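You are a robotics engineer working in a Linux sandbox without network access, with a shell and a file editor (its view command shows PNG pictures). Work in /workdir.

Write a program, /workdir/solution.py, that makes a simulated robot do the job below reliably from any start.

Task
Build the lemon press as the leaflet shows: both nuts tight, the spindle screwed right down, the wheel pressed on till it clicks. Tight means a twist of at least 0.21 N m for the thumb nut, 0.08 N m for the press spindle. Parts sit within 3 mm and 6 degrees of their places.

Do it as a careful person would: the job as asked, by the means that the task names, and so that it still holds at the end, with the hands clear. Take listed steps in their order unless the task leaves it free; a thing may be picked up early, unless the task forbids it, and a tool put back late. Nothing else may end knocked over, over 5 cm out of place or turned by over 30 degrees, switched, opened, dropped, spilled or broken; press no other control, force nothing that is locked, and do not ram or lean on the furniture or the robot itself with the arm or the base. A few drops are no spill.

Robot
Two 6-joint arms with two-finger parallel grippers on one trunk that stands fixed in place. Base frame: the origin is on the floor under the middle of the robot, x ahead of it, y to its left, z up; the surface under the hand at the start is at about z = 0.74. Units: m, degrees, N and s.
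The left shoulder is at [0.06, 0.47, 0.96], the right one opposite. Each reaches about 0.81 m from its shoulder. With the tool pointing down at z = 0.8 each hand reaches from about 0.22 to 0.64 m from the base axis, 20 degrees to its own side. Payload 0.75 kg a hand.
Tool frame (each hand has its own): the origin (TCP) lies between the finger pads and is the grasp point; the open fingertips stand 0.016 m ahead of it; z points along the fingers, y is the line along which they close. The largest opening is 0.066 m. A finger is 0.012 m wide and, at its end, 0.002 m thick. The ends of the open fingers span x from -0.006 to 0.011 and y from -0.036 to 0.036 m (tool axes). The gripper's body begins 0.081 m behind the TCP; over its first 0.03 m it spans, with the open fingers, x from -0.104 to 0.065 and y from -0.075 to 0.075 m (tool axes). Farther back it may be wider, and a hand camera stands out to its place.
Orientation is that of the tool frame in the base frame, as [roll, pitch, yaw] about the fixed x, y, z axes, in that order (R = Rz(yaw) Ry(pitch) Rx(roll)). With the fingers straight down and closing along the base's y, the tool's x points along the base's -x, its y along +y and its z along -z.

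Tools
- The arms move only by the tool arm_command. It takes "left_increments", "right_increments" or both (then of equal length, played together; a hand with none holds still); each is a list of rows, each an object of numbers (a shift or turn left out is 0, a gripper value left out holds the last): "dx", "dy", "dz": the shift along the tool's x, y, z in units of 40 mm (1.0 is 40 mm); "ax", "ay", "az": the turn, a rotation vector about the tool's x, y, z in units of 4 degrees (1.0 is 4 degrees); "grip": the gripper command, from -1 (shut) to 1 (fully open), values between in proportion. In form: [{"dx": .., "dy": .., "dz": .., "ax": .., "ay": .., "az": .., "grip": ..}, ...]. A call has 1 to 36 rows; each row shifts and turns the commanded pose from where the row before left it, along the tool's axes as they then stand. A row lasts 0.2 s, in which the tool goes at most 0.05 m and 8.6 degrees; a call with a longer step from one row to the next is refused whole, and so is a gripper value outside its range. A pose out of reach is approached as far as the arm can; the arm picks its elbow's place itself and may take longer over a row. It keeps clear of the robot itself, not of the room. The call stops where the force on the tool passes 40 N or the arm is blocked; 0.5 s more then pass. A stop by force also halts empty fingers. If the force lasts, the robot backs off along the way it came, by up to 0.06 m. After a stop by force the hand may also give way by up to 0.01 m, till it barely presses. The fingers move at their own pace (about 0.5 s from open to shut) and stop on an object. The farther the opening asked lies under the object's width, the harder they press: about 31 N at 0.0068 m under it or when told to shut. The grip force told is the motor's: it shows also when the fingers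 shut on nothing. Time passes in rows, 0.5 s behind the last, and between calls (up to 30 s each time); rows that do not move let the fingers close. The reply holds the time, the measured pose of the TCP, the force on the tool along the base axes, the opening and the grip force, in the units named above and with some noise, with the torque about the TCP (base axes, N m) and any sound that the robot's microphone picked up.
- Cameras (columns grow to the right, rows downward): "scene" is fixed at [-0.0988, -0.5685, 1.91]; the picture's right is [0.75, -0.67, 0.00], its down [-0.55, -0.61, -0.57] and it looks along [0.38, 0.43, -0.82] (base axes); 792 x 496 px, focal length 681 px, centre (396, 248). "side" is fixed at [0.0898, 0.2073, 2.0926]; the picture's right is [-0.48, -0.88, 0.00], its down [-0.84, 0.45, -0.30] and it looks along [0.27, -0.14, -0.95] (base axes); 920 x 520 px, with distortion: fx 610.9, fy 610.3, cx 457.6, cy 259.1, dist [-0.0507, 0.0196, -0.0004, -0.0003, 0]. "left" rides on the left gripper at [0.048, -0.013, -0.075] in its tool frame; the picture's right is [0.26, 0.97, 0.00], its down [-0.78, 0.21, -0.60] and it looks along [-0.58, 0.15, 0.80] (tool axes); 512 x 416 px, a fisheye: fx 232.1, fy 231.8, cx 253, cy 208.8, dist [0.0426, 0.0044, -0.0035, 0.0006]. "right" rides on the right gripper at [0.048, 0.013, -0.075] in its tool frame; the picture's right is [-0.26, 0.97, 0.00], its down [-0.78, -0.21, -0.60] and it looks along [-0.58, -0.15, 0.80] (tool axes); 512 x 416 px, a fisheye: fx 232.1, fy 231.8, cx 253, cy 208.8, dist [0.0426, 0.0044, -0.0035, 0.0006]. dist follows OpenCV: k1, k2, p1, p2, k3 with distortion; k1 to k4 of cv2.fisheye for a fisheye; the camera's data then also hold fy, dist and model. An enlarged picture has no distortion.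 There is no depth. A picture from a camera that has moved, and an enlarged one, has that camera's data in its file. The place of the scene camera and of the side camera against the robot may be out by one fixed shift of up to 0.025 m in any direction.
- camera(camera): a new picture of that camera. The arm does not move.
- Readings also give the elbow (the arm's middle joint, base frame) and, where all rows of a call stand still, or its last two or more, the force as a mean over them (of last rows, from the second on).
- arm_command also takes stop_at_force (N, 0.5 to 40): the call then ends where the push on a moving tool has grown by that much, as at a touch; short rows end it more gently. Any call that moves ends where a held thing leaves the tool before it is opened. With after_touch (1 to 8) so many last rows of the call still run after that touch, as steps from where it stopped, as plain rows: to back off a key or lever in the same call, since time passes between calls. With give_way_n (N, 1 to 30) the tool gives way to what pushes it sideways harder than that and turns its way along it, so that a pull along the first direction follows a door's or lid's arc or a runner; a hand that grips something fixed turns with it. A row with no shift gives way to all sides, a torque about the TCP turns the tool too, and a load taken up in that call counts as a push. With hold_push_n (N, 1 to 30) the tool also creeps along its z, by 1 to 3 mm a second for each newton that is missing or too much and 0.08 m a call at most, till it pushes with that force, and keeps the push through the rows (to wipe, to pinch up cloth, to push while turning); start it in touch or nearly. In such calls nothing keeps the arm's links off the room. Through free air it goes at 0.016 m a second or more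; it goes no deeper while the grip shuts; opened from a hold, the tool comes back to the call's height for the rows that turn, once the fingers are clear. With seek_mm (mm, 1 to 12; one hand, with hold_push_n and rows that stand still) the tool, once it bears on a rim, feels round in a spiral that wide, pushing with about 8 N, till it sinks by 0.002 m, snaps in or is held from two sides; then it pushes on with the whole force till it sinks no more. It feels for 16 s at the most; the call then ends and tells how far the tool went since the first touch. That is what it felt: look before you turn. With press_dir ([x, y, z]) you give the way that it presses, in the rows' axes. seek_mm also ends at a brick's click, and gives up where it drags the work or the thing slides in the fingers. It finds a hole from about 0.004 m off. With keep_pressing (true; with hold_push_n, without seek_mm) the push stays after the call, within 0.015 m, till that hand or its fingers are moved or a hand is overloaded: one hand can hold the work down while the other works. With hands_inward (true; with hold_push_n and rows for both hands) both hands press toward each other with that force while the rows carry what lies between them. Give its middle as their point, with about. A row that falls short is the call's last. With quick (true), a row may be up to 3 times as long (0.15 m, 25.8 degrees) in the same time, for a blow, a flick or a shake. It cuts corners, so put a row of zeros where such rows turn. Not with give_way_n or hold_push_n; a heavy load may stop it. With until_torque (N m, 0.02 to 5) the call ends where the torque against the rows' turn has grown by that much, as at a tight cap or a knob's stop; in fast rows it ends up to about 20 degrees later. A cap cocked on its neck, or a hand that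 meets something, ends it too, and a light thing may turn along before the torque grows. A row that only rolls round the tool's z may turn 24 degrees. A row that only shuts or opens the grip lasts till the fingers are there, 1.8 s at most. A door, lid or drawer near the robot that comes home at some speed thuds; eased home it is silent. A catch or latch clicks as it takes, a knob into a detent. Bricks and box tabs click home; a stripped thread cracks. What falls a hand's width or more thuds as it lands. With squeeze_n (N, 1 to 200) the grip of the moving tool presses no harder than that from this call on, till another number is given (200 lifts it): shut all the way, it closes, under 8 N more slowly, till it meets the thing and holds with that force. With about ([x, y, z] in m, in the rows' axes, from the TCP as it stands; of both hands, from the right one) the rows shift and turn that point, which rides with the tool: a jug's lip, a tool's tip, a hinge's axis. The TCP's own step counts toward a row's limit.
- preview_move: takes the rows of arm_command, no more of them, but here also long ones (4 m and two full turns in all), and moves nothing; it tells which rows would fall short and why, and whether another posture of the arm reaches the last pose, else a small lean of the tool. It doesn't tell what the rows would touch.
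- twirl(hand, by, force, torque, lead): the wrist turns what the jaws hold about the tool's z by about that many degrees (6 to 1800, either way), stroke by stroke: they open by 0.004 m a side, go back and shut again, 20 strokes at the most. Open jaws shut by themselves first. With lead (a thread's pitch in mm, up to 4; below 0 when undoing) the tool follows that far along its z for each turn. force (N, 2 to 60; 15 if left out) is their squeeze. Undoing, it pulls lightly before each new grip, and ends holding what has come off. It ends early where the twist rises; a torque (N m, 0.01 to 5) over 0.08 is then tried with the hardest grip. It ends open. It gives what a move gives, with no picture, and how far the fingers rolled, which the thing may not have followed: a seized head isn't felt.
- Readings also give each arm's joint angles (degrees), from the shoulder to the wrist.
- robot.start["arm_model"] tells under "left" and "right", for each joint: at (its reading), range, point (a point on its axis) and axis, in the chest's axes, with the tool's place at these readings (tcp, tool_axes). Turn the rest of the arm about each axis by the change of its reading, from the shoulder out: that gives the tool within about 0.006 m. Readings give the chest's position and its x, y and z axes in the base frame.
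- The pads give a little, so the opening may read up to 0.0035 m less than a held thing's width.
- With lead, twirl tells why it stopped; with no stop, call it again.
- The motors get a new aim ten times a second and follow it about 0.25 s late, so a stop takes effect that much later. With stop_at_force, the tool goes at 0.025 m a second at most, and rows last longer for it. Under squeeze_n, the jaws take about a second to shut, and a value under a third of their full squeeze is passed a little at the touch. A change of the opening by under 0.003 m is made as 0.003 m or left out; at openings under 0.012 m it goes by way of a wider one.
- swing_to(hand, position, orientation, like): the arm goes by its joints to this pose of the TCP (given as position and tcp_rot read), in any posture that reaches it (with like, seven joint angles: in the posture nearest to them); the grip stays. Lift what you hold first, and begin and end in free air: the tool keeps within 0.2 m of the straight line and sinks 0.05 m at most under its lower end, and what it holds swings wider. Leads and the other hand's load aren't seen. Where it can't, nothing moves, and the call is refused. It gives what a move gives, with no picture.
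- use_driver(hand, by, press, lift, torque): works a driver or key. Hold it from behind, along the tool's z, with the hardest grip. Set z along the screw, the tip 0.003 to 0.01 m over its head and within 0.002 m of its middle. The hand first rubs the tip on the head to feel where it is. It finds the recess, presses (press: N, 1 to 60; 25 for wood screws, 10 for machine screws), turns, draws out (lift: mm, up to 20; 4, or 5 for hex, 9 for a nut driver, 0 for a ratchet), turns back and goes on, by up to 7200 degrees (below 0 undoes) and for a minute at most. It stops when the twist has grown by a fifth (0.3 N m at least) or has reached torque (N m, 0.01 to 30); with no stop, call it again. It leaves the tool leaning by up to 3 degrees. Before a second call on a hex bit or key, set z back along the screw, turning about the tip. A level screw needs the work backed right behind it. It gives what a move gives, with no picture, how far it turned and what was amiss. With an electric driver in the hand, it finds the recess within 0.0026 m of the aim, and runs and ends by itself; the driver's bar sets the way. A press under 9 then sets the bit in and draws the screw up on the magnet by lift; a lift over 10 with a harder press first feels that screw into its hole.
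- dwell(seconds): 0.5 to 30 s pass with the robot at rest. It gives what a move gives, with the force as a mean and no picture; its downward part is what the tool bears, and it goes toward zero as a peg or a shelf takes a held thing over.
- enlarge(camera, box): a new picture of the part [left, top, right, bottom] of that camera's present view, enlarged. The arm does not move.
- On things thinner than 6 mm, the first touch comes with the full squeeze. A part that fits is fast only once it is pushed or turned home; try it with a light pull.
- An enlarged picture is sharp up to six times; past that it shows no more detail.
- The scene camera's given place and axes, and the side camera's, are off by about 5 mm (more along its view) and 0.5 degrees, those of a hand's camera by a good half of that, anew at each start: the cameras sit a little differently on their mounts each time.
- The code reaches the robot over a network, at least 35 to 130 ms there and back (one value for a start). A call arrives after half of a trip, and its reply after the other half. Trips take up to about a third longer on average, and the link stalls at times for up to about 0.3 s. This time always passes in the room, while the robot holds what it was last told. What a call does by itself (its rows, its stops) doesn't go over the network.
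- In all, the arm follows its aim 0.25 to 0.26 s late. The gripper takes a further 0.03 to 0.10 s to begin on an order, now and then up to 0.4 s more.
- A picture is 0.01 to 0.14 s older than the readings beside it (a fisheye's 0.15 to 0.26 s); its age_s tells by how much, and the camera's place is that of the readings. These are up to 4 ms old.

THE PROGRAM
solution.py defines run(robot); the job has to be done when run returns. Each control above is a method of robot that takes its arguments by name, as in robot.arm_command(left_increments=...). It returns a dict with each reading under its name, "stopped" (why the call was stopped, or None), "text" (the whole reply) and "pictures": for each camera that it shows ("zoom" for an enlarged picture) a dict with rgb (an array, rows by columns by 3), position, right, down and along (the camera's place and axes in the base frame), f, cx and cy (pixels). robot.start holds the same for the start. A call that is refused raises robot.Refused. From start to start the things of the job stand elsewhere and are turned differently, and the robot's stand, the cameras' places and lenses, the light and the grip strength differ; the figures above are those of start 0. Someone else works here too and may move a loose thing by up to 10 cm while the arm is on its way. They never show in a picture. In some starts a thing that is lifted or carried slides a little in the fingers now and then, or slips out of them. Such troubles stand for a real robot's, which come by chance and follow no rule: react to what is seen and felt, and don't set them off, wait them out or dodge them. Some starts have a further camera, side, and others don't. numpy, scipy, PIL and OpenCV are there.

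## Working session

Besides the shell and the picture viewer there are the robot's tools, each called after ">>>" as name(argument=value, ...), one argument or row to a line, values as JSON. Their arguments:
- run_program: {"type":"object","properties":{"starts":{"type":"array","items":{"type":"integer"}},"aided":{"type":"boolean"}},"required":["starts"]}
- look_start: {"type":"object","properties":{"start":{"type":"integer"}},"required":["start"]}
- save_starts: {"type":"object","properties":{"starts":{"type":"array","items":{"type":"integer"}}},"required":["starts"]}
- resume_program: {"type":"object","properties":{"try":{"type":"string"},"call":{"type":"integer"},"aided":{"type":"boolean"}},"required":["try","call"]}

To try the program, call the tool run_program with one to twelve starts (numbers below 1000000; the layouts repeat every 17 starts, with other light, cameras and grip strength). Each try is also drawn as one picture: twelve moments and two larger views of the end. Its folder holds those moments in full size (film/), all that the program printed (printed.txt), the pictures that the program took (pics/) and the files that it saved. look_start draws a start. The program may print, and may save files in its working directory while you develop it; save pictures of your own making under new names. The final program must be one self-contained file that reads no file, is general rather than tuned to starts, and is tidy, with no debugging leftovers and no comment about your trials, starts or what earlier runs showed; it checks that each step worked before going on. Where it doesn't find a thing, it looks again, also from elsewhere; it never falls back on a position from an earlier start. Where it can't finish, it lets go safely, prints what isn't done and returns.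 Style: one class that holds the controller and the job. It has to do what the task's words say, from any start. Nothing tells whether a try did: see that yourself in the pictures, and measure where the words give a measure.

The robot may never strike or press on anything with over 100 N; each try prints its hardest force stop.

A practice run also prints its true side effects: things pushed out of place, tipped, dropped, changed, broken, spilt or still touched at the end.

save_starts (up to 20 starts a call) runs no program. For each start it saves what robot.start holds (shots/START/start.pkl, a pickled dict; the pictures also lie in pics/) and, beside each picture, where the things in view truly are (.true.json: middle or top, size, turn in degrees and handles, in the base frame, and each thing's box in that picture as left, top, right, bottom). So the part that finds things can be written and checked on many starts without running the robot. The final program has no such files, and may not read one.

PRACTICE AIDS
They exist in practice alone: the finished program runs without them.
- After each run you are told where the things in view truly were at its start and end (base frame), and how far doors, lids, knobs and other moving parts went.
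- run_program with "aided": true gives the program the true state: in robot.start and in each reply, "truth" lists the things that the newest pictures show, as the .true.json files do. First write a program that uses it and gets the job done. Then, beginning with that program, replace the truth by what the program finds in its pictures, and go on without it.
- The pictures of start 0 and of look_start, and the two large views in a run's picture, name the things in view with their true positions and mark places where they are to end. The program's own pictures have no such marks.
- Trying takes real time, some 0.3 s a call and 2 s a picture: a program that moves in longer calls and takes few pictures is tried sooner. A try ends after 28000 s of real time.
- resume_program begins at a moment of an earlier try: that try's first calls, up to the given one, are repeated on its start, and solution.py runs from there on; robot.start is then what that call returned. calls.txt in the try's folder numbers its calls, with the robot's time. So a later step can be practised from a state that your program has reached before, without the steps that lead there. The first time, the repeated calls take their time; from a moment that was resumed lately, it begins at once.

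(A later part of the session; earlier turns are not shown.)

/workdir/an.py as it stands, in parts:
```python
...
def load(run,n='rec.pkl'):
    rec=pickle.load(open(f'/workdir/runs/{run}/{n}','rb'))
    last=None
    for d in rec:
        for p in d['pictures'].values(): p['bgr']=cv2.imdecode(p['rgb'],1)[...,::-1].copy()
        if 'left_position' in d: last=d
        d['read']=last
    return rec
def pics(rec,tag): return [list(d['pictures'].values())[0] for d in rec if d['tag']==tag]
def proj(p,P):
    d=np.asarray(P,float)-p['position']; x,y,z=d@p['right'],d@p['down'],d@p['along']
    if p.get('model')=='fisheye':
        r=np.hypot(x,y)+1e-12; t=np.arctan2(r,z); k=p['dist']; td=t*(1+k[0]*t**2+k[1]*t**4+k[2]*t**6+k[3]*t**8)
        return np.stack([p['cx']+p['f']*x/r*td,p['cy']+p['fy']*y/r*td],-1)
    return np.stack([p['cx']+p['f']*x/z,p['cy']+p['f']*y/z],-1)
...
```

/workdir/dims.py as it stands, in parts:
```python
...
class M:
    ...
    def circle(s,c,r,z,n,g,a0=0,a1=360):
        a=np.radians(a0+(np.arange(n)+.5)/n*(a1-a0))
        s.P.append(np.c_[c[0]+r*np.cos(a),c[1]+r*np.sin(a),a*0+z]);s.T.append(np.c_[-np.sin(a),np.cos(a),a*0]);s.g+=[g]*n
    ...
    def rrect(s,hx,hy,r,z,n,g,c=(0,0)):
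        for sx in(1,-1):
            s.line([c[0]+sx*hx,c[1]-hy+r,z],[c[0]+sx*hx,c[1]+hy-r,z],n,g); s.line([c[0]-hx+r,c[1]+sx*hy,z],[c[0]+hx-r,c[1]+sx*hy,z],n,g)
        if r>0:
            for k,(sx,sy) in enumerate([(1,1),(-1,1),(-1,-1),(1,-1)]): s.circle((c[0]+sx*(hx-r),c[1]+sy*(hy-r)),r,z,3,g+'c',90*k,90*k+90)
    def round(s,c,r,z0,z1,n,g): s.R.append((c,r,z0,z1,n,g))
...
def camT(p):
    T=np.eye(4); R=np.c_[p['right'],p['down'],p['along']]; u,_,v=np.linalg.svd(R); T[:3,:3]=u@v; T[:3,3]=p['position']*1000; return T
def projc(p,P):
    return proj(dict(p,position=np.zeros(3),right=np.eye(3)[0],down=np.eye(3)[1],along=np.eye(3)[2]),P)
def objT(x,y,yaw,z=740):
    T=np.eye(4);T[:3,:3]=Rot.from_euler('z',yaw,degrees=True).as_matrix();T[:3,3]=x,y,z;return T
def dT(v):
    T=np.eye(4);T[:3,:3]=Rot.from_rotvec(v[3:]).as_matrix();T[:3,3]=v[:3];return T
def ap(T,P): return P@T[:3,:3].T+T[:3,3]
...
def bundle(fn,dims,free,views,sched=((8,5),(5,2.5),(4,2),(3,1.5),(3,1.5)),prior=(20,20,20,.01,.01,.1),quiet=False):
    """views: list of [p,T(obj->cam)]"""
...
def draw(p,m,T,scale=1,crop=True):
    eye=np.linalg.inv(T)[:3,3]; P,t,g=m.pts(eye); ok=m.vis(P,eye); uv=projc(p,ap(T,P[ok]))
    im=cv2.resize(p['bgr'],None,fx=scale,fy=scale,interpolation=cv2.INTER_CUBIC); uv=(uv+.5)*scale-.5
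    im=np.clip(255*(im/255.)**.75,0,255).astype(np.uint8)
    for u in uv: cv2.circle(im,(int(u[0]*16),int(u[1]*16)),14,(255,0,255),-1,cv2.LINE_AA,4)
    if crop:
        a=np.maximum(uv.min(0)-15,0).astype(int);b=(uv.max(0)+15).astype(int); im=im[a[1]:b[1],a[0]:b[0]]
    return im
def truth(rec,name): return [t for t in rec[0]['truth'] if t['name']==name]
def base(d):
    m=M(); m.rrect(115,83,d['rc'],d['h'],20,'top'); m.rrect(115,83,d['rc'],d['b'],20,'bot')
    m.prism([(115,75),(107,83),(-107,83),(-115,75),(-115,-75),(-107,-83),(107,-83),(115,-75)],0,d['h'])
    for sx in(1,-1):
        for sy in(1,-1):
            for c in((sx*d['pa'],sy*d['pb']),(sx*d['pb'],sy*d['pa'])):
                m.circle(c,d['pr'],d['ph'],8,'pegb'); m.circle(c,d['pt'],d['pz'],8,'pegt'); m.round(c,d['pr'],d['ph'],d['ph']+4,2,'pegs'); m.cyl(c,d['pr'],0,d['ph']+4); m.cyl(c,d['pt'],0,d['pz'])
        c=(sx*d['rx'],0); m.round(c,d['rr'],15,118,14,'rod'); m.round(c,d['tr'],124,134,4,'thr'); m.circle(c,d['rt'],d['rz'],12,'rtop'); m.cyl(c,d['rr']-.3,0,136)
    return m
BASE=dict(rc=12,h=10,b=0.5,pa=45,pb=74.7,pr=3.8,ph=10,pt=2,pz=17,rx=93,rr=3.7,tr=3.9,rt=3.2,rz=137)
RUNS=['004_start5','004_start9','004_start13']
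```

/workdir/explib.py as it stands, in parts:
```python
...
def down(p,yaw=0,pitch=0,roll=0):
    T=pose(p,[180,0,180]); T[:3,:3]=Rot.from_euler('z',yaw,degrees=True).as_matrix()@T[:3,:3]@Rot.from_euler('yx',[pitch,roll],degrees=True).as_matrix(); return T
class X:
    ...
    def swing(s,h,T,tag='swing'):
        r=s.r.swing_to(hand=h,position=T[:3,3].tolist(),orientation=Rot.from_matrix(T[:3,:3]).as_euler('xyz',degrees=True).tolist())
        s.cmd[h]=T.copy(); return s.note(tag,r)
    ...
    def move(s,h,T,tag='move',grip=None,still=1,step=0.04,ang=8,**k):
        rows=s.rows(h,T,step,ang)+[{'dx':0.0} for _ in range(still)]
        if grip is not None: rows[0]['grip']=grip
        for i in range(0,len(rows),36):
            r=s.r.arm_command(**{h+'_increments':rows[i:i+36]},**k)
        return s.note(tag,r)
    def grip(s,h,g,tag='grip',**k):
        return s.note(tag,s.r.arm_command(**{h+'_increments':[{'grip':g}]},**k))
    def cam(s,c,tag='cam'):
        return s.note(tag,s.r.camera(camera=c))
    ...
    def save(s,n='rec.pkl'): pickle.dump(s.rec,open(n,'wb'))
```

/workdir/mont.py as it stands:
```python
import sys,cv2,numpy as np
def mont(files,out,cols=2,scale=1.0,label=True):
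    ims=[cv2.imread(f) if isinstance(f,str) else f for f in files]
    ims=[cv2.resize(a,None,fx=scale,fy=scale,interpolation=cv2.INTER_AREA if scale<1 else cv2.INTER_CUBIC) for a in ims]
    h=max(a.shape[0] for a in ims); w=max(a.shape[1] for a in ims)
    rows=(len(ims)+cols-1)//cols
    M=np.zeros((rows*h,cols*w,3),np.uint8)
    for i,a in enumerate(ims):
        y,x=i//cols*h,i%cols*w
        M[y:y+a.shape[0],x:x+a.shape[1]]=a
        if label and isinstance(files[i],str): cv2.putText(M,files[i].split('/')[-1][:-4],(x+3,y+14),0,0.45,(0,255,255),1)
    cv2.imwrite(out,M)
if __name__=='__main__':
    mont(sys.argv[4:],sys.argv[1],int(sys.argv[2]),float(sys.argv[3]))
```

View /workdir/v/a.png

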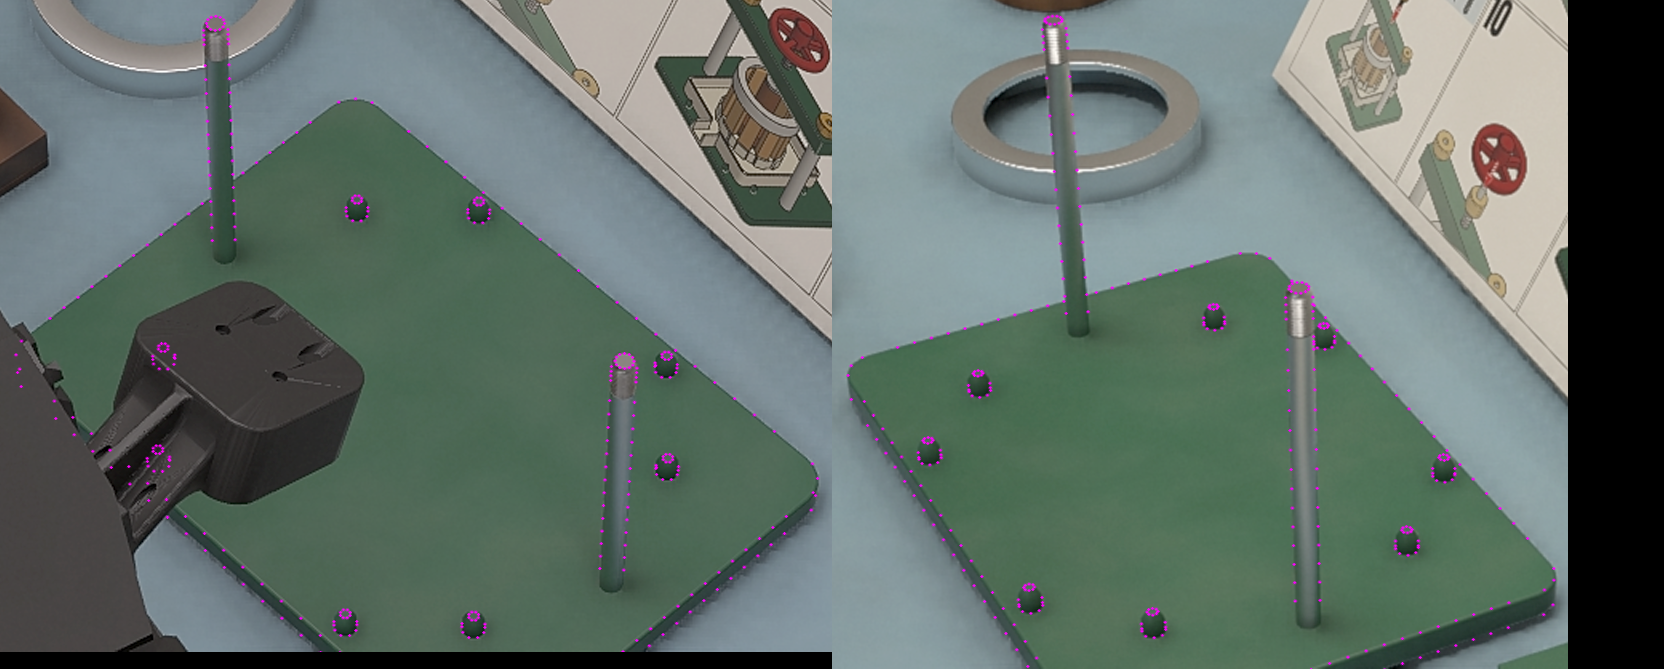

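```bash
cd /workdir; python3 - <<'EOF'
import re
s=open('dims.py').read()
s=s.replace("m.rrect(115,83,d['rc'],d['h'],20,'top'); m.rrect(115,83,d['rc'],d['b'],20,'bot')","m.rrect(115-d['e'],83-d['e'],d['rc'],d['h'],20,'top'); m.rrect(115,83,12,d['b'],20,'bot')")
s=s.replace("BASE=dict(rc=12,h=10,b=0.5,pa=45,pb=74.7,pr=3.8,ph=10,pt=2,pz=17,rx=93,rr=3.7,tr=3.9,rt=3.2,rz=137)","BASE=dict(e=0.5,rc=11.6,h=11.5,b=1.3,pa=45,pb=74.5,pr=3.8,ph=12,pt=1.7,pz=19.5,rx=93,rr=3.9,tr=3.95,rt=2.95,rz=137)")
open('dims.py','w').write(s)
EOF
cat > t2.py <<'EOF'
from dims import *
out=[];allv=[]
for run in RUNS:
    r=load(run); t=truth(r,'press base')[0]; O=objT(t['centre'][0]*1e3,t['centre'][1]*1e3,t['yaw'])
    for h in('left','right'):
        recs=[d for d in r if d['tag']==h+'_base']; ps=pics(r,h+'_base')
        mask=np.percentile([p['bgr'].max(2) for p in ps],85,axis=0)<62; mask[:200]=0; mask=cv2.dilate(mask.astype(np.uint8),np.ones((5,5)))>0
        C=np.eye(4)
        for d,p in zip(recs,ps):
            p['mask']=mask; T=np.linalg.inv(camT(p))@O
            # coarse search over camera rotation
            g=p['bgr'].astype(float); gm=((g[...,1]>1.12*g[...,0])&(g[...,1]>1.12*g[...,2])&(g[...,1]>35)).astype(np.float32)-.5; gm[mask]=0
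            xx,yy=np.meshgrid(np.linspace(-135,135,40),np.linspace(-103,103,30)); Q=np.c_[xx.ravel(),yy.ravel(),xx.ravel()*0+10]; sg=np.where((abs(Q[:,0])<115)&(abs(Q[:,1])<83),1,-1)
            rng=np.random.default_rng(0); mu=np.zeros(6); sd=np.array([6,6,6,.05,.05,.05])
            for it in range(8):
                V=mu+sd*rng.standard_normal((300,6)); sc=[]
                for v in V:
                    uv=np.clip(projc(p,ap(dT(v)@T,Q))+.5,0,511).astype(int); sc.append((gm[uv[:,1],uv[:,0]]*sg).sum()-(v[:3]**2).sum()/20)
                e=V[np.argsort(sc)[-30:]]; mu=e.mean(0); sd=e.std(0)*1.1
            v=[[p,dT(mu)@T]]; bundle(base,BASE,[],v,prior=(10,10,10,.05,.05,.05),quiet=True,sched=((8,5),(6,3),(5,2.5),(4,2),(3,1.5)))
            allv+=v; out.append((run,h,d['read'],p,O))
d=bundle(base,BASE,['e','rc','h','b','pb','pr','ph','pt','pz','rr','tr','rt'],allv,prior=(10,10,10,.05,.05,.05),sched=((3,1.5),(3,1.5)))
res=[]
for (run,h,rd,p,O),v in zip(out,allv):
    Ct=O@np.linalg.inv(v[1]); Cr=camT(p); res.append(dict(run=run,h=h,Ct=Ct,Cr=Cr,read={k:x for k,x in rd.items() if k not in('pictures','read')}))
    if run==RUNS[0] and len(res)%2==0: print(h,np.round(Ct[:3,3]-Cr[:3,3],1),np.round(Rot.from_matrix(Ct[:3,:3]@Cr[:3,:3].T).as_rotvec(degrees=True),2),rd[h+'_joint angles'])
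pickle.dump(res,open('v/kin.pkl','wb'))
mont([draw(p,base(d),T,1,False) for p,T in allv[1:96:16]],'v/a.png',3)
EOF
time python3 t2.py
```

```text
e=-1.16(0.06) rc=14.30(0.25) h=8.61(0.20) b=-0.69(0.45) pb=74.56(0.04) pr=3.88(0.03) ph=12.39(0.21) pt=1.43(0.03) pz=19.12(0.20) rr=3.64(0.03) tr=3.96(0.05) rt=2.81(0.05)
rms [0.17, 0.15, 0.12, 0.17, 0.12, 0.17, 0.21, 0.16, 0.17, 0.15, 0.14, 0.16, 0.15, 0.11, 0.13, 0.13, 0.2, 0.22, 0.19, 0.17, 0.22, 0.2, 0.21, 0.16, 0.38, 0.21, 0.19, 0.14, 0.51, 0.17, 0.23, 0.22, 0.22, 0.18, 0.15, 0.17, 0.13, 0.19, 0.16, 0.18, 0.2, 0.18, 0.18, 0.21, 0.16, 0.13, 0.16, 0.17, 0.2, 0.18, 0.18, 0.16, 0.17, 0.18, 0.15, 0.17, 0.61, 0.16, 0.16, 0.15, 0.17, 0.19, 0.2, 0.22, 0.17, 0.39, 0.13, 0.18, 0.13, 0.15, 0.17, 0.18, 0.15, 0.17, 0.17, 0.16, 0.43, 0.13, 0.16, 0.24, 0.21, 0.18, 0.2, 0.17, 0.17, 0.18, 0.31, 0.35, 0.17, 0.34, 0.21, 0.29, 0.22, 0.48, 0.21, 0.22] [317, 272, 317, 286, 262, 258, 255, 298, 328, 332, 297, 306, 291, 264, 197, 297, 293, 279, 312, 295, 334, 233, 307, 291, 95, 272, 205, 240, 121, 280, 249, 257, 319, 276, 310, 282, 265, 255, 261, 292, 323, 300, 285, 308, 278, 279, 221, 304, 291, 267, 278, 274, 287, 216, 262, 255, 170, 240, 194, 199, 194, 213, 253, 235, 307, 232, 319, 316, 296, 259, 281, 302, 313, 275, 288, 313, 253, 275, 223, 304, 268, 257, 268, 214, 285, 172, 193, 188, 153, 178, 147, 181, 42, 199, 189, 190]
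left [-0.7 -0.  -2.3] [ 2.04 -2.73 -2.77] [48.8, 30.0, 0.0, 76.9, 4.3, 73.8, 112.9]
left [ 2.3 -5.6 -0.5] [ 2.31 -2.61 -2.76] [45.6, 25.3, 0.0, 81.5, 8.2, 77.4, -15.6]
left [ 3.7 -1.6 -1.7] [ 2.08 -2.46 -2.57] [49.2, 21.8, 0.0, 81.2, 6.4, 75.2, 51.0]
left [ 2.5  0.7 -2.7] [ 2.01 -2.66 -2.91] [46.7, 19.2, 0.0, 88.0, 2.9, 71.9, 64.1]
left [ 0.7 -2.9 -3.6] [ 1.58 -3.23 -2.64] [49.2, 22.4, 0.0, 78.9, -0.9, 86.7, -12.7]
left [ 0.6 -5.3 -1.4] [ 2.22 -3.04 -2.37] [45.0, 21.6, 0.0, 79.1, 1.3, 76.5, -12.1]
left [-0.9  0.2 -3.3] [ 2.3  -2.74 -2.3 ] [43.1, 33.3, 0.0, 66.3, 6.3, 84.5, 108.0]
left [ 0.6  0.9 -1.3] [ 1.49 -2.91 -2.64] [54.8, 31.7, 0.0, 71.1, -2.7, 79.8, 93.8]
right [-12.6   6.9  -0. ] [ 0.51 -4.19  3.1 ] [55.2, 57.1, 0.0, 14.1, 1.7, 110.2, 54.4]
right [-13.6   7.2   0.7] [ 0.93 -3.43  3.49] [63.3, 45.7, 0.0, 35.2, 1.2, 103.1, 95.7]
right [-11.1  13.    3.3] [ 0.97 -3.06  3.67] [61.0, 45.8, 0.0, 36.8, -1.0, 104.2, 174.9]
right [-12.2  11.8   2.8] [ 0.77 -2.75  3.17] [61.0, 56.1, 0.0, 15.8, -2.3, 115.8, 149.6]
right [-14.6  14.7  -2.1] [-0.19 -3.24  2.88] [57.2, 55.7, 0.0, 14.0, -0.3, 119.3, 137.2]
right [-13.3  14.    2.7] [ 0.56 -3.54  2.78] [55.4, 55.4, 0.0, 15.0, 3.1, 117.0, 159.4]
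right [-11.1   9.9   5.4] [ 1.14 -3.14  4.07] [63.8, 20.0, 0.0, 75.4, 5.1, 86.1, 148.4]
right [-9.2  2.5  3.8] [ 2.62 -3.61  2.92] [61.4, 51.9, 0.0, 15.7, 2.0, 118.8, 48.3]
real	0m22.385s
user	0m22.135s
sys	0m0.536s
```

View /workdir/v/a.png

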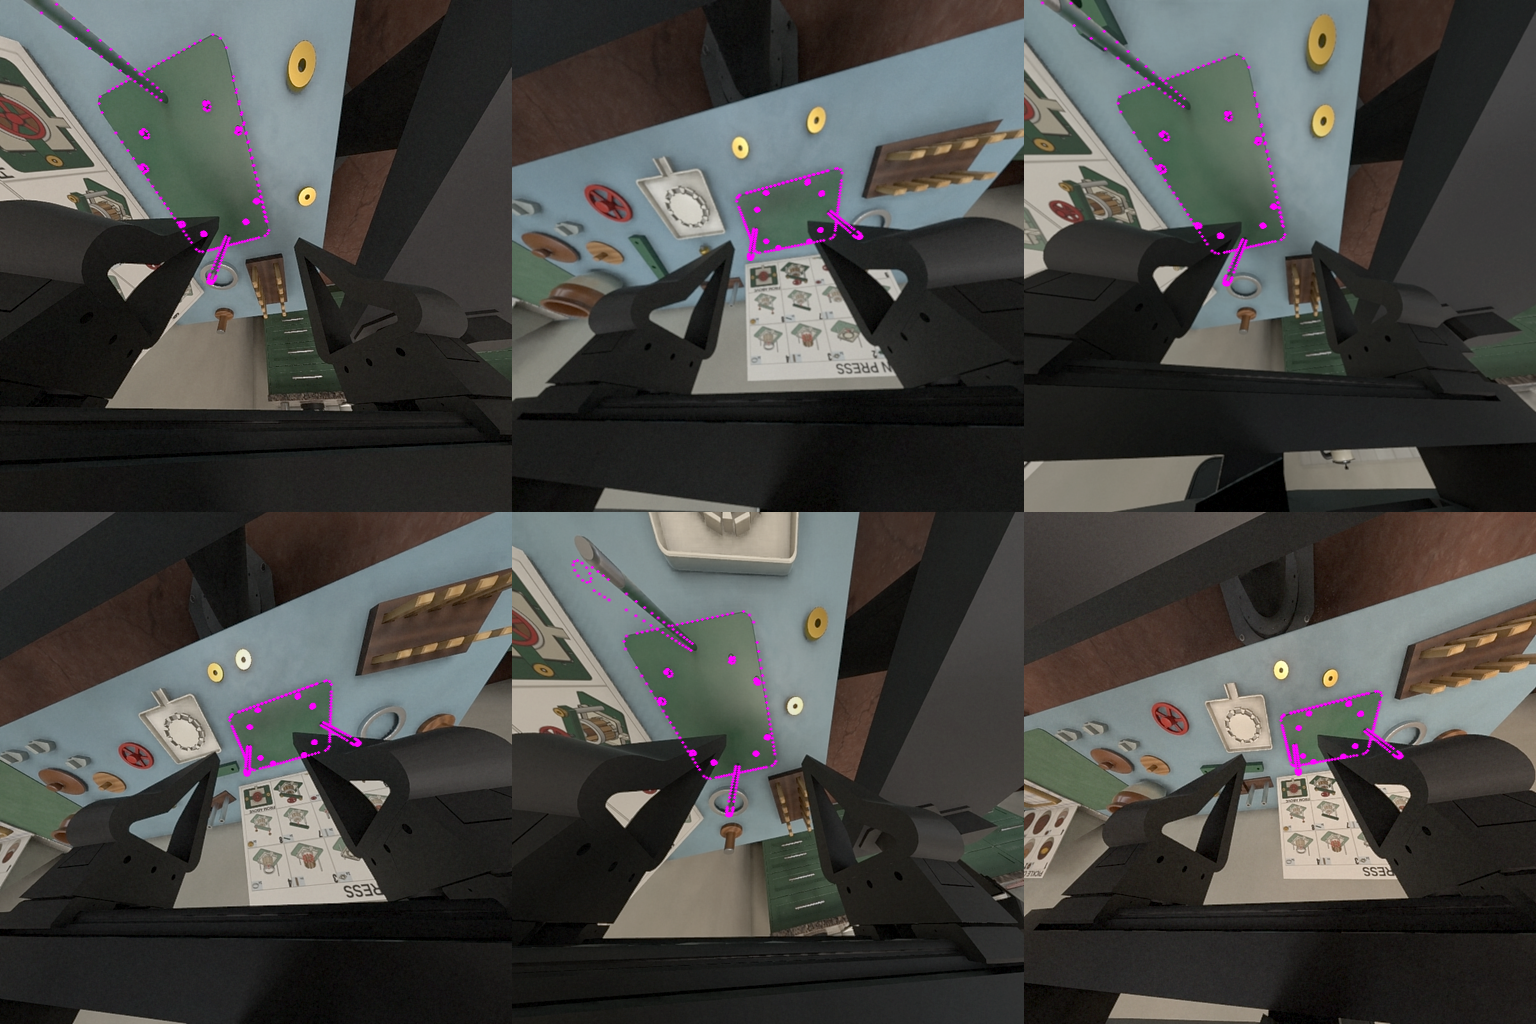

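```bash
cd /workdir
cat > kin.py <<'EOF'
from dims import *
# nominal chain (mm); q = waist, shoulder, elbow, roll, pitch, twist (rad)
def Rz(a): c,s=np.cos(a),np.sin(a); return np.array([[c,-s,0,0],[s,c,0,0],[0,0,1,0],[0,0,0,1.]])
def Ry(a): c,s=np.cos(a),np.sin(a); return np.array([[c,0,s,0],[0,1,0,0],[-s,0,c,0],[0,0,0,1.]])
def Rx(a): c,s=np.cos(a),np.sin(a); return np.array([[1,0,0,0],[0,c,-s,0],[0,s,c,0],[0,0,0,1.]])
def Tr(x,y,z): T=np.eye(4);T[:3,3]=x,y,z;return T
def poseT(d,h): 
    T=np.eye(4);T[:3,:3]=Rot.from_euler('xyz',d[h+'_tcp_rot'],degrees=True).as_matrix();T[:3,3]=np.array(d[h+'_position'])*1e3;return T
def logT(T): return np.r_[T[:3,3],Rot.from_matrix(T[:3,:3]).as_rotvec()]
class Chain:
    def __init__(s,m):
        ix=[0,1,3,4,5,6]; s.at=np.radians(np.array(m['at'])[ix]); s.p=np.array(m['point'])[ix]*1e3+[0,0,960]; s.a=np.array(m['axis'])[ix]; s.a/=np.linalg.norm(s.a,axis=1)[:,None]
        s.T=np.eye(4); s.T[:3,:3]=Rot.from_matrix(np.array(m['tool_axes']).T).as_matrix(); s.T[:3,3]=np.array(m['tcp'])*1e3+[0,0,960]
    def fk(s,q,full=False):
        T=np.eye(4); P=[];A=[]
        for a,p,d in zip(s.a,s.p,q-s.at):
            P.append(ap(T,p));A.append(T[:3,:3]@a); E=np.eye(4);E[:3,:3]=cv2.Rodrigues(a*d)[0];E[:3,3]=p-E[:3,:3]@p;T=T@E
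        return (T@s.T,np.array(P),np.array(A)) if full else T@s.T
    def ik(s,T,q):
        for i in range(20):
            F,P,A=s.fk(q,True); J=np.r_[np.cross(A,F[:3,3]-P).T,A.T*200]; e=np.r_[T[:3,3]-F[:3,3],200*Rot.from_matrix(T[:3,:3]@F[:3,:3].T).as_rotvec()]
            q=q+np.linalg.solve(J.T@J+np.eye(6)*1,J.T@e)
        return q
def qof(d,h): return np.radians(np.array(d[h+'_joint angles'])[[0,1,3,4,5,6]])
EOF
cat > t3.py <<'EOF'
from kin import *
res=pickle.load(open('v/kin.pkl','rb'))
for run in RUNS:
    r=load(run)
    for h in('left','right'):
        ch=Chain(r[0]['arm_model'][h]); D=[d for d in res if d['run']==run and d['h']==h]
        e=np.array([logT(np.linalg.inv(ch.fk(qof(d['read'],h)))@poseT(d['read'],h)) for d in D]); 
        mt=np.array([logT(np.linalg.inv(poseT(d['read'],h))@d['Cr']) for d in D])
        print(run,h,'fk-vs-read rms',np.sqrt((e**2).mean(0))*[1,1,1,57,57,57],'mount',mt.mean(0),mt.std(0)[:3])
        if run==RUNS[1]:
            for d in D[:8]:
                q=ch.ik(poseT(d['read'],h),qof(d['read'],h)); C=d['read']['cmd'][h].copy(); C[:3,3]*=1e3; print('   cmd-q',np.round(np.degrees(ch.ik(C,q)-q),2),np.round(C[:3,3]-poseT(d['read'],h)[:3,3],1), np.round(np.degrees(q)))
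        M0=dT(np.median(mt,0)); Q=[ch.ik(d['Cr']@np.linalg.inv(M0),qof(d['read'],h)) for d in D]
        def f(x,raw=False):
            out=[]
            for q,d in zip(Q,D):
                F,P,A=ch.fk(q,True); rr=np.hypot(*(P[[2,4]]-P[1])[:,:2].T)/300
                dq=x[:6]+np.array([0,x[15]*(rr[0]+rr[1]),x[16]*(rr[1]-rr[0]),0,0,0])
                C=Tr(x[12],x[13],0)@Tr(450,50,0)@Rz(x[14])@Tr(-450,-50,0)@ch.fk(q+dq)@M0@dT(x[6:12]); out.append(logT(np.linalg.inv(C)@d['Ct'])*[1,1,1,200,200,200])
            if raw: return np.array(out)
            return np.r_[np.ravel(out),x/np.r_[[.05]*6,3,3,3,.005,.005,.005,.5,.5,.007,.01,.01]]
        s=least_squares(f,np.zeros(17),loss='cauchy',f_scale=1.5,x_scale='jac'); x=s.x
        print('  dq',np.round(np.degrees(x[:6]),2),'mount',np.round(x[6:9],1),np.round(np.degrees(x[9:12]),2),'sag',np.degrees(x[15:]),'resid',np.round(np.median(abs(f(x,True)),0)*1.48*[1,1,1,.286,.286,.286],2))
EOF
python3 t3.py
```

```text
004_start5 left fk-vs-read rms [0.2712 0.2356 0.2527 0.0411 0.0494 0.0447] mount [ 49.0374 -13.5344 -73.6702  -0.5434  -0.4187   1.2641] [1.2324 1.4996 0.3499]
  dq [ 1.22 -0.01 -0.33 -3.42 -0.16 -0.24] mount [-2.4  2.1  2.9] [-0.05  0.13  0.12] sag [0.0188 0.0299] resid [0.68 1.55 0.42 0.25 0.13 0.1 ]
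004_start5 right fk-vs-read rms [0.2519 0.2416 0.3682 0.053  0.0588 0.0622] mount [ 48.3159  13.2032 -74.9435  -0.4496  -0.5833   1.7589] [0.4707 0.2195 0.7484]
  dq [ 1.95 -0.73 -1.05 -2.67 -1.66 -1.88] mount [-1.2 -3.   1.4] [-0.22 -0.07 -0.06] sag [0.221  0.2997] resid [0.97 1.1  1.81 0.38 0.29 0.31]
004_start9 left fk-vs-read rms [0.2421 0.2478 0.3376 0.0591 0.0391 0.0363] mount [ 49.3316 -12.7412 -73.7465  -0.5432  -0.4183   1.2643] [0.733  1.6169 0.3023]
   cmd-q [    0.98   899.69 -1813.04   -27.28   909.05    52.31] [ 17.7 -34.5   4.5] [ 52.  56.  16.  -2. 108.  51.]
   cmd-q [  0.93   5.14 -12.76  -0.76   4.5    2.  ] [ 21.3 -33.7  19.8] [ 49.  30.  77.   4.  74. 112.]
   cmd-q [  1.02  11.09 -20.97  -0.62   8.78  -0.02] [ 19.1 -36.3   5.2] [51. 36. 60. -3. 81. 18.]
   cmd-q [  1.22   4.89 -11.69  -0.73   3.76   1.61] [ 21.  -33.   17.2] [ 45.  26.  81.   8.  78. -16.]
   cmd-q [  0.94   9.09 -16.76  -0.59   6.76   0.08] [ 19.9 -35.2   4.1] [ 51.  32.  67.  -9.  81. 145.]
   cmd-q [  1.14   5.18 -11.63  -0.64   3.82   1.64] [ 18.2 -33.   17.4] [49. 22. 81.  6. 75. 50.]
   cmd-q [  1.17  10.53 -20.01  -0.63   8.24   1.49] [ 19.7 -36.    3.5] [ 49.  37.  61.   3.  88. -44.]
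   cmd-q [  1.4    4.76 -10.72  -0.91   2.95   1.97] [ 20.7 -34.5  16.7] [46. 19. 88.  3. 72. 64.]
  dq [ 0.06  0.08 -0.98 -0.87  1.08  0.21] mount [ 1.7  0.3 -4.2] [0.02 0.05 0.02] sag [ 0.1089 -0.0986] resid [0.63 1.22 0.52 0.22 0.19 0.12]
004_start9 right fk-vs-read rms [0.281  0.2772 0.2817 0.0525 0.0365 0.0524] mount [ 48.0342  13.0783 -74.8692  -0.4482  -0.5832   1.7582] [0.4187 0.3189 1.0647]
   cmd-q [   -0.74 -1475.39  2922.38    -3.49 -1448.4      3.25] [32.6 43.6 -7.3] [ 55.  55.  17.   1. 109.  55.]
   cmd-q [    2.29  1029.81 -2047.27     1.31  1018.37   -71.52] [ 31.1 109.9 -31.6] [ 55.  56.  15.   1. 110.  52.]
   cmd-q [ -9.91   8.46 -13.56   6.47  -7.74 -79.43] [ 95.9  27.  -12. ] [67. 39. 55. -7. 93. 37.]
   cmd-q [ -5.32  -2.32  13.38   0.44 -12.8  -75.27] [ 72.3  26.4 -30.4] [ 63.  44.  39.   1. 102.  93.]
   cmd-q [   0.02  -97.51  208.94    4.05 -116.49  -70.79] [ 57.6 116.1 -33.7] [ 56.  45.  36.  -4. 102. 108.]
   cmd-q [-2769.75  1815.15   -99.14  3628.82 -2413.01 -6335.7 ] [ 57.7  30.5 -20. ] [ 61.  45.  39.  -1. 103. 173.]
   cmd-q [  375.5   1149.56 -1578.92 -2526.31  2380.92 -3124.75] [ 89.4 106.4  -8.4] [ 60.  56.  15.  -2. 117. 141.]
   cmd-q [  -8.7   -13.96   27.96    7.28  -29.64 -127.67] [66.4 -8.1 -8.5] [ 60.  57.  17.  -3. 116. 142.]
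  dq [-0.1  -1.59  0.53  1.4  -0.79  4.1 ] mount [ 1.2 -6.8  6.2] [-0.26  0.19  0.15] sag [0.0299 0.2361] resid [0.89 1.64 1.2  0.31 0.2  0.2 ]
004_start13 left fk-vs-read rms [0.2267 0.2444 0.38   0.0346 0.0486 0.0582] mount [ 47.7008 -11.915  -74.0041  -0.5434  -0.4176   1.2653] [1.2637 0.9056 0.2461]
  dq [-2.64  0.39 -1.    5.62  3.01 -0.87] mount [ 1.5 -0.4 -0.1] [0.02 0.12 0.09] sag [-0.0465  0.0851] resid [1.1  1.13 0.6  0.23 0.14 0.17]
004_start13 right fk-vs-read rms [0.1738 0.2584 0.3297 0.0476 0.0592 0.0522] mount [ 48.0096  12.5722 -75.0036  -0.4475  -0.5815   1.7599] [0.4611 0.3081 0.5593]
  dq [ 1.45  1.77 -2.22 -3.97  1.04  0.45] mount [ 5.7 -7.6  1.8] [-0.32 -0.87 -0.16] sag [-0.367   0.0225] resid [1.91 4.56 2.38 0.77 0.49 0.53]
```

```bash
cd /workdir
cat > t4.py <<'EOF'
from kin import *
def fk(q,s,L=200):
    return Tr(60,-s*470,960)@Rz(s*q[0])@Ry(q[1])@Tr(59.55,0,300)@Ry(q[2]-np.pi/2)@Tr(300,0,0)@Rx(s*q[3])@Ry(q[4])@Rx(s*q[5])@Tr(L,0,0)@Ry(np.pi/2)
for run in RUNS[:2]:
    r=load(run)
    for h,s in(('left',-1),('right',1)):
        D=[d for d in r if d['tag']==h+'_base']
        e=np.array([logT(np.linalg.inv(fk(qof(d['read'],h),s))@poseT(d['read'],h)) for d in D]); print(h,e.mean(0),e.std(0))
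        w=np.array([np.r_[camT(d['pictures']['zoom'])[:3,3]-ap(poseT(d['read'],h),np.array([48,13*s,-75])),np.degrees(logT(np.linalg.inv(poseT(d['read'],h))@camT(d['pictures']['zoom']))[3:]),d['read'][h+'_tcp_rot'][2]] for d in D]); print(np.round(w[:6],1))
for s in range(6):
    d=pickle.load(open(f'shots/{s}/start.pkl','rb'))
    print([ (np.round(np.linalg.inv(poseT(d,h))@camT(d['pictures'][h]),1)[:3,3],np.round(logT(np.linalg.inv(poseT(d,h))@camT(d['pictures'][h]))[3:],3),d['pictures'][h]['cx'],d['pictures'][h]['fy']) for h in('left','right')])
EOF
python3 t4.py
cat > exp2.py <<'EOF'
def run(robot):
    x=X(robot)
    th={}
    for t in robot.start['truth']: th.setdefault(t['name'],[]).append(t)
    b=th['press base'][0]; B=np.array(b['centre']); a=np.radians(b['yaw']); rod=B-0.093*np.array([np.cos(a),np.sin(a),0])
    try:
        x.swing('right',down([0.25,-0.35,1.05]))
        x.swing('left',down([rod[0],rod[1],0.95],-40))
        x.cam('left')
        x.move('left',down([rod[0],rod[1],0.815],-40),still=3); x.cam('left')
        r=x.grip('left',-1); print(r['left_position'],r['left_grip_width'])
        for i in range(1,8):
            r=x.move('left',down([rod[0],rod[1]+0.01*i,0.815],-40),still=2); print(r['left_position'],r['left_force'],r['stopped'])
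            if r['stopped']: break
        x.cam('scene')
        x.grip('left',1); x.move('left',down([rod[0],rod[1]+0.01*i,0.96],-40))
    finally:
        x.save()
EOF
cat explib.py exp2.py > solution.py
```

```text
left [-0.0183 -0.0436 -0.2513  0.0006 -0.0008 -0.0005] [0.2685 0.236  0.2479 0.0004 0.0009 0.0007]
[[  -1.6   -1.2   -1.4  -31.1  -24.1   72.4 -179.9]
 [  -2.3   -1.5   -1.   -31.   -23.9   72.4 -114.6]
 [  -1.5   -1.3   -1.3  -31.1  -24.    72.5  146.2]
 [  -1.9   -1.2   -1.7  -31.3  -24.1   72.4  120.8]
 [  -2.    -1.8   -0.7  -31.1  -23.9   72.4  -87.3]
 [  -1.6   -1.2   -1.2  -31.1  -24.    72.4 -176.8]]
right [-0.0753  0.0527 -0.2814  0.0001 -0.0003  0.0011] [0.2479 0.1991 0.3673 0.0009 0.0009 0.001 ]
[[   0.6    0.6    1.9  -26.2  -33.2  100.9  179.9]
 [   0.2    0.4   -1.3  -25.6  -33.5  100.7 -178.7]
 [   0.4    0.3    0.6  -25.7  -33.4  100.8 -152.8]
 [  -0.1    0.5   -0.1  -25.7  -33.5  100.7  147.7]
 [   0.3    0.2   -0.4  -25.7  -33.4  100.7  125.5]
 [  -0.     0.4   -0.2  -25.8  -33.4  100.9   65.9]]
left [-0.159  -0.0504 -0.363   0.0001 -0.0008 -0.0008] [0.2071 0.2518 0.3334 0.0011 0.0007 0.0006]
[[  -2.3    0.1   -0.7  -31.1  -24.1   72.4 -180. ]
 [  -2.4   -0.1   -1.1  -31.2  -23.8   72.4 -114.9]
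 [  -2.3    0.2   -1.3  -31.1  -24.    72.5  146.4]
 [  -2.2    0.4   -1.4  -31.1  -24.    72.4  121. ]
 [  -2.2   -0.1   -1.1  -31.2  -23.9   72.4  -87.2]
 [  -2.2    0.    -1.2  -31.1  -24.    72.4 -176.9]]
right [-0.182  -0.0181 -0.2723  0.0002 -0.0006  0.0011] [0.2616 0.2621 0.2767 0.0009 0.0006 0.0008]
[[   0.6    0.4    3.   -26.4  -33.1  100.9  179.9]
 [   0.2   -0.3   -0.1  -25.6  -33.4  100.7 -176.8]
 [   0.8   -0.5    0.   -25.6  -33.3  100.8 -150.2]
 [   0.5   -0.1    0.   -25.6  -33.5  100.7  149.9]
 [   0.2   -0.    -0.3  -25.7  -33.4  100.7  127.9]
 [   0.2    0.1    0.1  -25.7  -33.4  100.8   67.9]]
[(array([ 50.5, -13.6, -73.6]), array([-0.544, -0.42 ,  1.264]), 253.0, 231.8), (array([ 47.5,  12.9, -75. ]), array([-0.449, -0.584,  1.76 ]), 253.0, 231.8)]
[(array([ 47.7, -15. , -74. ]), array([-0.544, -0.419,  1.263]), 253.0, 231.8), (array([ 48.4,  13.4, -74.8]), array([-0.448, -0.581,  1.757]), 253.0, 231.8)]
[(array([ 48.4, -11.3, -74.3]), array([-0.544, -0.42 ,  1.266]), 253.0, 231.8), (array([ 48. ,  12.8, -74.9]), array([-0.449, -0.582,  1.76 ]), 253.0, 231.8)]
[(array([ 46.4, -12.9, -73.9]), array([-0.545, -0.418,  1.265]), 253.0, 231.8), (array([ 48.6,  12.9, -74.8]), array([-0.449, -0.581,  1.76 ]), 253.0, 231.8)]
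[(array([ 50.7, -12.6, -73.6]), array([-0.544, -0.417,  1.265]), 253.0, 231.8), (array([ 47.6,  12.8, -74.9]), array([-0.447, -0.582,  1.761]), 253.0, 231.8)]
[(array([ 49.9, -14.2, -73.6]), array([-0.542, -0.42 ,  1.264]), 253.0, 231.8), (array([ 47.5,  13. , -75. ]), array([-0.447, -0.583,  1.758]), 253.0, 231.8)]
```

>>> run_program(
  starts=[9],
  aided=true,
)

```text
start 9: the program ran to its end; ended at 18 s after 16 calls; force stops 0; side effects: none; picture: runs/005_start9/film.png
truly, at the start (base frame, m): press base middle [0.45, 0.054, 0.808], turned -88.0 degrees; juice pan middle [0.365, -0.183, 0.75], turned -89.0 degrees; stave middle [0.317, 0.382, 0.777], turned -95.0 degrees; stave middle [0.314, 0.349, 0.777], turned -95.0 degrees; stave middle [0.31, 0.315, 0.777], turned -95.0 degrees; stave middle [0.307, 0.281, 0.777], turned -95.0 degrees; stave middle [0.304, 0.247, 0.777], turned -95.0 degrees; stave middle [0.368, 0.378, 0.777], turned -95.0 degrees; stave middle [0.365, 0.344, 0.777], turned -95.0 degrees; stave middle [0.362, 0.31, 0.777], turned -95.0 degrees; stave middle [0.359, 0.276, 0.777], turned -95.0 degrees; stave middle [0.356, 0.242, 0.777], turned -95.0 degrees; spacer tube middle [0.631, -0.181, 0.792], turned -70.0 degrees; spacer tube middle [0.65, -0.233, 0.792], turned -70.0 degrees; hoop middle [0.502, 0.294, 0.747], turned 75.0 degrees; press ram middle [0.544, 0.431, 0.774], turned -117.0 degrees
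truly, at the end (base frame, m): press base middle [0.447, 0.086, 0.808], turned -88.0 degrees; juice pan middle [0.365, -0.183, 0.75], turned -89.0 degrees; stave middle [0.317, 0.382, 0.777], turned -95.0 degrees; stave middle [0.314, 0.349, 0.777], turned -95.0 degrees; stave middle [0.31, 0.315, 0.777], turned -95.0 degrees; stave middle [0.307, 0.281, 0.777], turned -95.0 degrees; stave middle [0.304, 0.247, 0.777], turned -95.0 degrees; stave middle [0.365, 0.344, 0.777], turned -95.0 degrees; stave middle [0.362, 0.31, 0.777], turned -95.0 degrees; stave middle [0.359, 0.276, 0.777], turned -95.0 degrees; stave middle [0.356, 0.242, 0.777], turned -95.0 degrees; spacer tube middle [0.631, -0.181, 0.792], turned -70.0 degrees; spacer tube middle [0.65, -0.233, 0.792], turned -70.0 degrees; hoop middle [0.502, 0.294, 0.747], turned 75.0 degrees; press ram middle [0.544, 0.431, 0.774], turned -117.0 degrees; cross beam middle [0.508, -0.2, 0.75], turned -90.0 degrees
[0.4445, 0.1474, 0.8104] 0.0078
[0.4444, 0.1477, 0.8103] [8.7, -10.1, 7.8] None
[0.4428, 0.1496, 0.8102] [13.4, -21.5, 0.8] None
[0.4387, 0.1554, 0.8091] [10.4, -23.0, 2.0] None
[0.4351, 0.1614, 0.8076] [6.5, -23.9, 2.6] None
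[0.4326, 0.1695, 0.8069] [3.3, -25.4, 1.6] None
[0.4311, 0.1809, 0.8064] [-1.9, -21.1, 1.9] None
[0.4306, 0.1906, 0.8059] [-0.6, -22.6, 2.7] None
```

```bash
cd /workdir; sed -i 's/for i in range(1,8):/for i in range(1,13):/; s/rod\[1\]+0.01\*i/rod[1]-0.01*i/g' exp2.py; cat explib.py exp2.py > solution.py
```

```text
(no output)
```

>>> run_program(
  starts=[9],
  aided=true,
)

```text
start 9: the program ran to its end; ended at 15 s after 13 calls; force stops 0; side effects: none; picture: runs/006_start9/film.png
truly, at the start (base frame, m): press base middle [0.45, 0.054, 0.808], turned -88.0 degrees; juice pan middle [0.365, -0.183, 0.75], turned -89.0 degrees; stave middle [0.317, 0.382, 0.777], turned -95.0 degrees; stave middle [0.314, 0.349, 0.777], turned -95.0 degrees; stave middle [0.31, 0.315, 0.777], turned -95.0 degrees; stave middle [0.307, 0.281, 0.777], turned -95.0 degrees; stave middle [0.304, 0.247, 0.777], turned -95.0 degrees; stave middle [0.368, 0.378, 0.777], turned -95.0 degrees; stave middle [0.365, 0.344, 0.777], turned -95.0 degrees; stave middle [0.362, 0.31, 0.777], turned -95.0 degrees; stave middle [0.359, 0.276, 0.777], turned -95.0 degrees; stave middle [0.356, 0.242, 0.777], turned -95.0 degrees; spacer tube middle [0.631, -0.181, 0.792], turned -70.0 degrees; spacer tube middle [0.65, -0.233, 0.792], turned -70.0 degrees; hoop middle [0.502, 0.294, 0.747], turned 75.0 degrees; press ram middle [0.544, 0.431, 0.774], turned -117.0 degrees
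truly, at the end (base frame, m): press base middle [0.45, 0.052, 0.808], turned -88.0 degrees; juice pan middle [0.365, -0.183, 0.75], turned -89.0 degrees; stave middle [0.317, 0.382, 0.777], turned -95.0 degrees; stave middle [0.314, 0.349, 0.777], turned -95.0 degrees; stave middle [0.31, 0.315, 0.777], turned -95.0 degrees; stave middle [0.307, 0.281, 0.777], turned -95.0 degrees; stave middle [0.304, 0.247, 0.777], turned -95.0 degrees; stave middle [0.365, 0.344, 0.777], turned -95.0 degrees; stave middle [0.362, 0.31, 0.777], turned -95.0 degrees; stave middle [0.359, 0.276, 0.777], turned -95.0 degrees; stave middle [0.356, 0.242, 0.777], turned -95.0 degrees; spacer tube middle [0.631, -0.181, 0.792], turned -70.0 degrees; spacer tube middle [0.65, -0.233, 0.792], turned -70.0 degrees; hoop middle [0.502, 0.294, 0.747], turned 75.0 degrees; press ram middle [0.544, 0.431, 0.774], turned -117.0 degrees; cross beam middle [0.508, -0.2, 0.75], turned -90.0 degrees
[0.4447, 0.1473, 0.8108] 0.0078
[0.4449, 0.1469, 0.8108] [-11.3, 14.0, 8.3] None
[0.4468, 0.1453, 0.8095] [-14.1, 21.3, 9.0] None
[0.4511, 0.1414, 0.807] [-12.7, 24.4, 9.0] None
[0.4613, 0.1314, 0.8069] [1.8, -1.3, 0.2] stopped in row 3 (left hand): the held thing left the tool; the commanded pose is now the measured one
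```

```bash
cd /workdir; sed -i 's/,-40)/,0)/g' exp2.py; cat explib.py exp2.py > solution.py
```

```text
(no output)
```

>>> run_program(
  starts=[9],
  aided=true,
)

```text
start 9: the program ran to its end; ended at 24 s after 21 calls; force stops 0; side effects: none; picture: runs/007_start9/film.png
truly, at the start (base frame, m): press base middle [0.45, 0.054, 0.808], turned -88.0 degrees; juice pan middle [0.365, -0.183, 0.75], turned -89.0 degrees; stave middle [0.317, 0.382, 0.777], turned -95.0 degrees; stave middle [0.314, 0.349, 0.777], turned -95.0 degrees; stave middle [0.31, 0.315, 0.777], turned -95.0 degrees; stave middle [0.307, 0.281, 0.777], turned -95.0 degrees; stave middle [0.304, 0.247, 0.777], turned -95.0 degrees; stave middle [0.368, 0.378, 0.777], turned -95.0 degrees; stave middle [0.365, 0.344, 0.777], turned -95.0 degrees; stave middle [0.362, 0.31, 0.777], turned -95.0 degrees; stave middle [0.359, 0.276, 0.777], turned -95.0 degrees; stave middle [0.356, 0.242, 0.777], turned -95.0 degrees; spacer tube middle [0.631, -0.181, 0.792], turned -70.0 degrees; spacer tube middle [0.65, -0.233, 0.792], turned -70.0 degrees; hoop middle [0.502, 0.294, 0.747], turned 75.0 degrees; press ram middle [0.544, 0.431, 0.774], turned -117.0 degrees
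truly, at the end (base frame, m): press base middle [0.464, -0.028, 0.808], turned -94.0 degrees; juice pan middle [0.362, -0.206, 0.75], turned -96.0 degrees; stave middle [0.317, 0.382, 0.777], turned -95.0 degrees; stave middle [0.314, 0.349, 0.777], turned -95.0 degrees; stave middle [0.31, 0.315, 0.777], turned -95.0 degrees; stave middle [0.307, 0.281, 0.777], turned -95.0 degrees; stave middle [0.304, 0.247, 0.777], turned -95.0 degrees; stave middle [0.368, 0.378, 0.777], turned -95.0 degrees; stave middle [0.365, 0.344, 0.777], turned -95.0 degrees; stave middle [0.362, 0.31, 0.777], turned -95.0 degrees; stave middle [0.359, 0.276, 0.777], turned -95.0 degrees; stave middle [0.356, 0.242, 0.777], turned -95.0 degrees; spacer tube middle [0.631, -0.181, 0.792], turned -70.0 degrees; spacer tube middle [0.65, -0.233, 0.792], turned -70.0 degrees; hoop middle [0.502, 0.294, 0.747], turned 75.0 degrees; press ram middle [0.544, 0.431, 0.774], turned -117.0 degrees
[0.4445, 0.1459, 0.8107] 0.0078
[0.4447, 0.1455, 0.8106] [-11.1, 14.2, 8.1] None
[0.4449, 0.1451, 0.8101] [-19.5, 24.4, 13.7] None
[0.4509, 0.1413, 0.8083] [-13.0, 24.1, 9.2] None
[0.4563, 0.1351, 0.8071] [-12.9, 27.9, 9.8] None
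[0.4604, 0.1289, 0.8068] [-11.2, 28.6, 8.4] None
[0.463, 0.1198, 0.8065] [-7.4, 26.4, 6.4] None
[0.4647, 0.1127, 0.8064] [-7.7, 29.8, 7.1] None
[0.466, 0.1037, 0.8064] [-4.0, 26.9, 4.6] None
[0.4676, 0.095, 0.8058] [-7.7, 31.3, 6.6] None
[0.469, 0.0846, 0.8056] [-7.4, 30.5, 5.5] None
[0.4711, 0.0759, 0.8052] [-6.7, 30.4, 5.3] None
[0.4707, 0.0627, 0.8044] [-3.6, 28.0, 3.9] None
```

```bash
cd /workdir
cat > t5.py <<'EOF'
from an import *
out=[]
for s in range(17):
    d=pickle.load(open(f'shots/{s}/start.pkl','rb')); res=0.002
    X,Y=np.meshgrid(np.arange(.82,.18,-res),np.arange(.62,-.62,-res),indexing='ij'); P=np.stack([X,Y,X*0+.745],-1); ims=[]
    for c in('side','scene'):
        p=d['pictures'][c]; m=proj(p,P).astype(np.float32); ims.append(cv2.remap(p['rgb'][...,::-1],m[...,0],m[...,1],cv2.INTER_CUBIC))
    dark=cv2.dilate(cv2.morphologyEx(((ims[0].max(2)<75)&(np.ptp(ims[0],axis=2)<12)).astype(np.uint8),cv2.MORPH_OPEN,np.ones((7,7))),np.ones((5,5)))>0
    im=np.where((dark&(ims[1].max(2)>75))[...,None],ims[1],ims[0]).copy()
    px=lambda x,y:(int((.62-y)/res),int((.82-x)/res))
    for y in(.47,-.47): cv2.circle(im,px(.06,y),int(.585/res),(0,255,255),1)
    cv2.rectangle(im,px(.463,.135),px(.297,-.095),(255,0,255),1); cv2.putText(im,str(s),(5,20),0,.7,(0,255,0),2)
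    out.append(im)
mont(out,'v/a.png',3,0.85)
EOF
python3 t5.py
```

```text
(no output)
```

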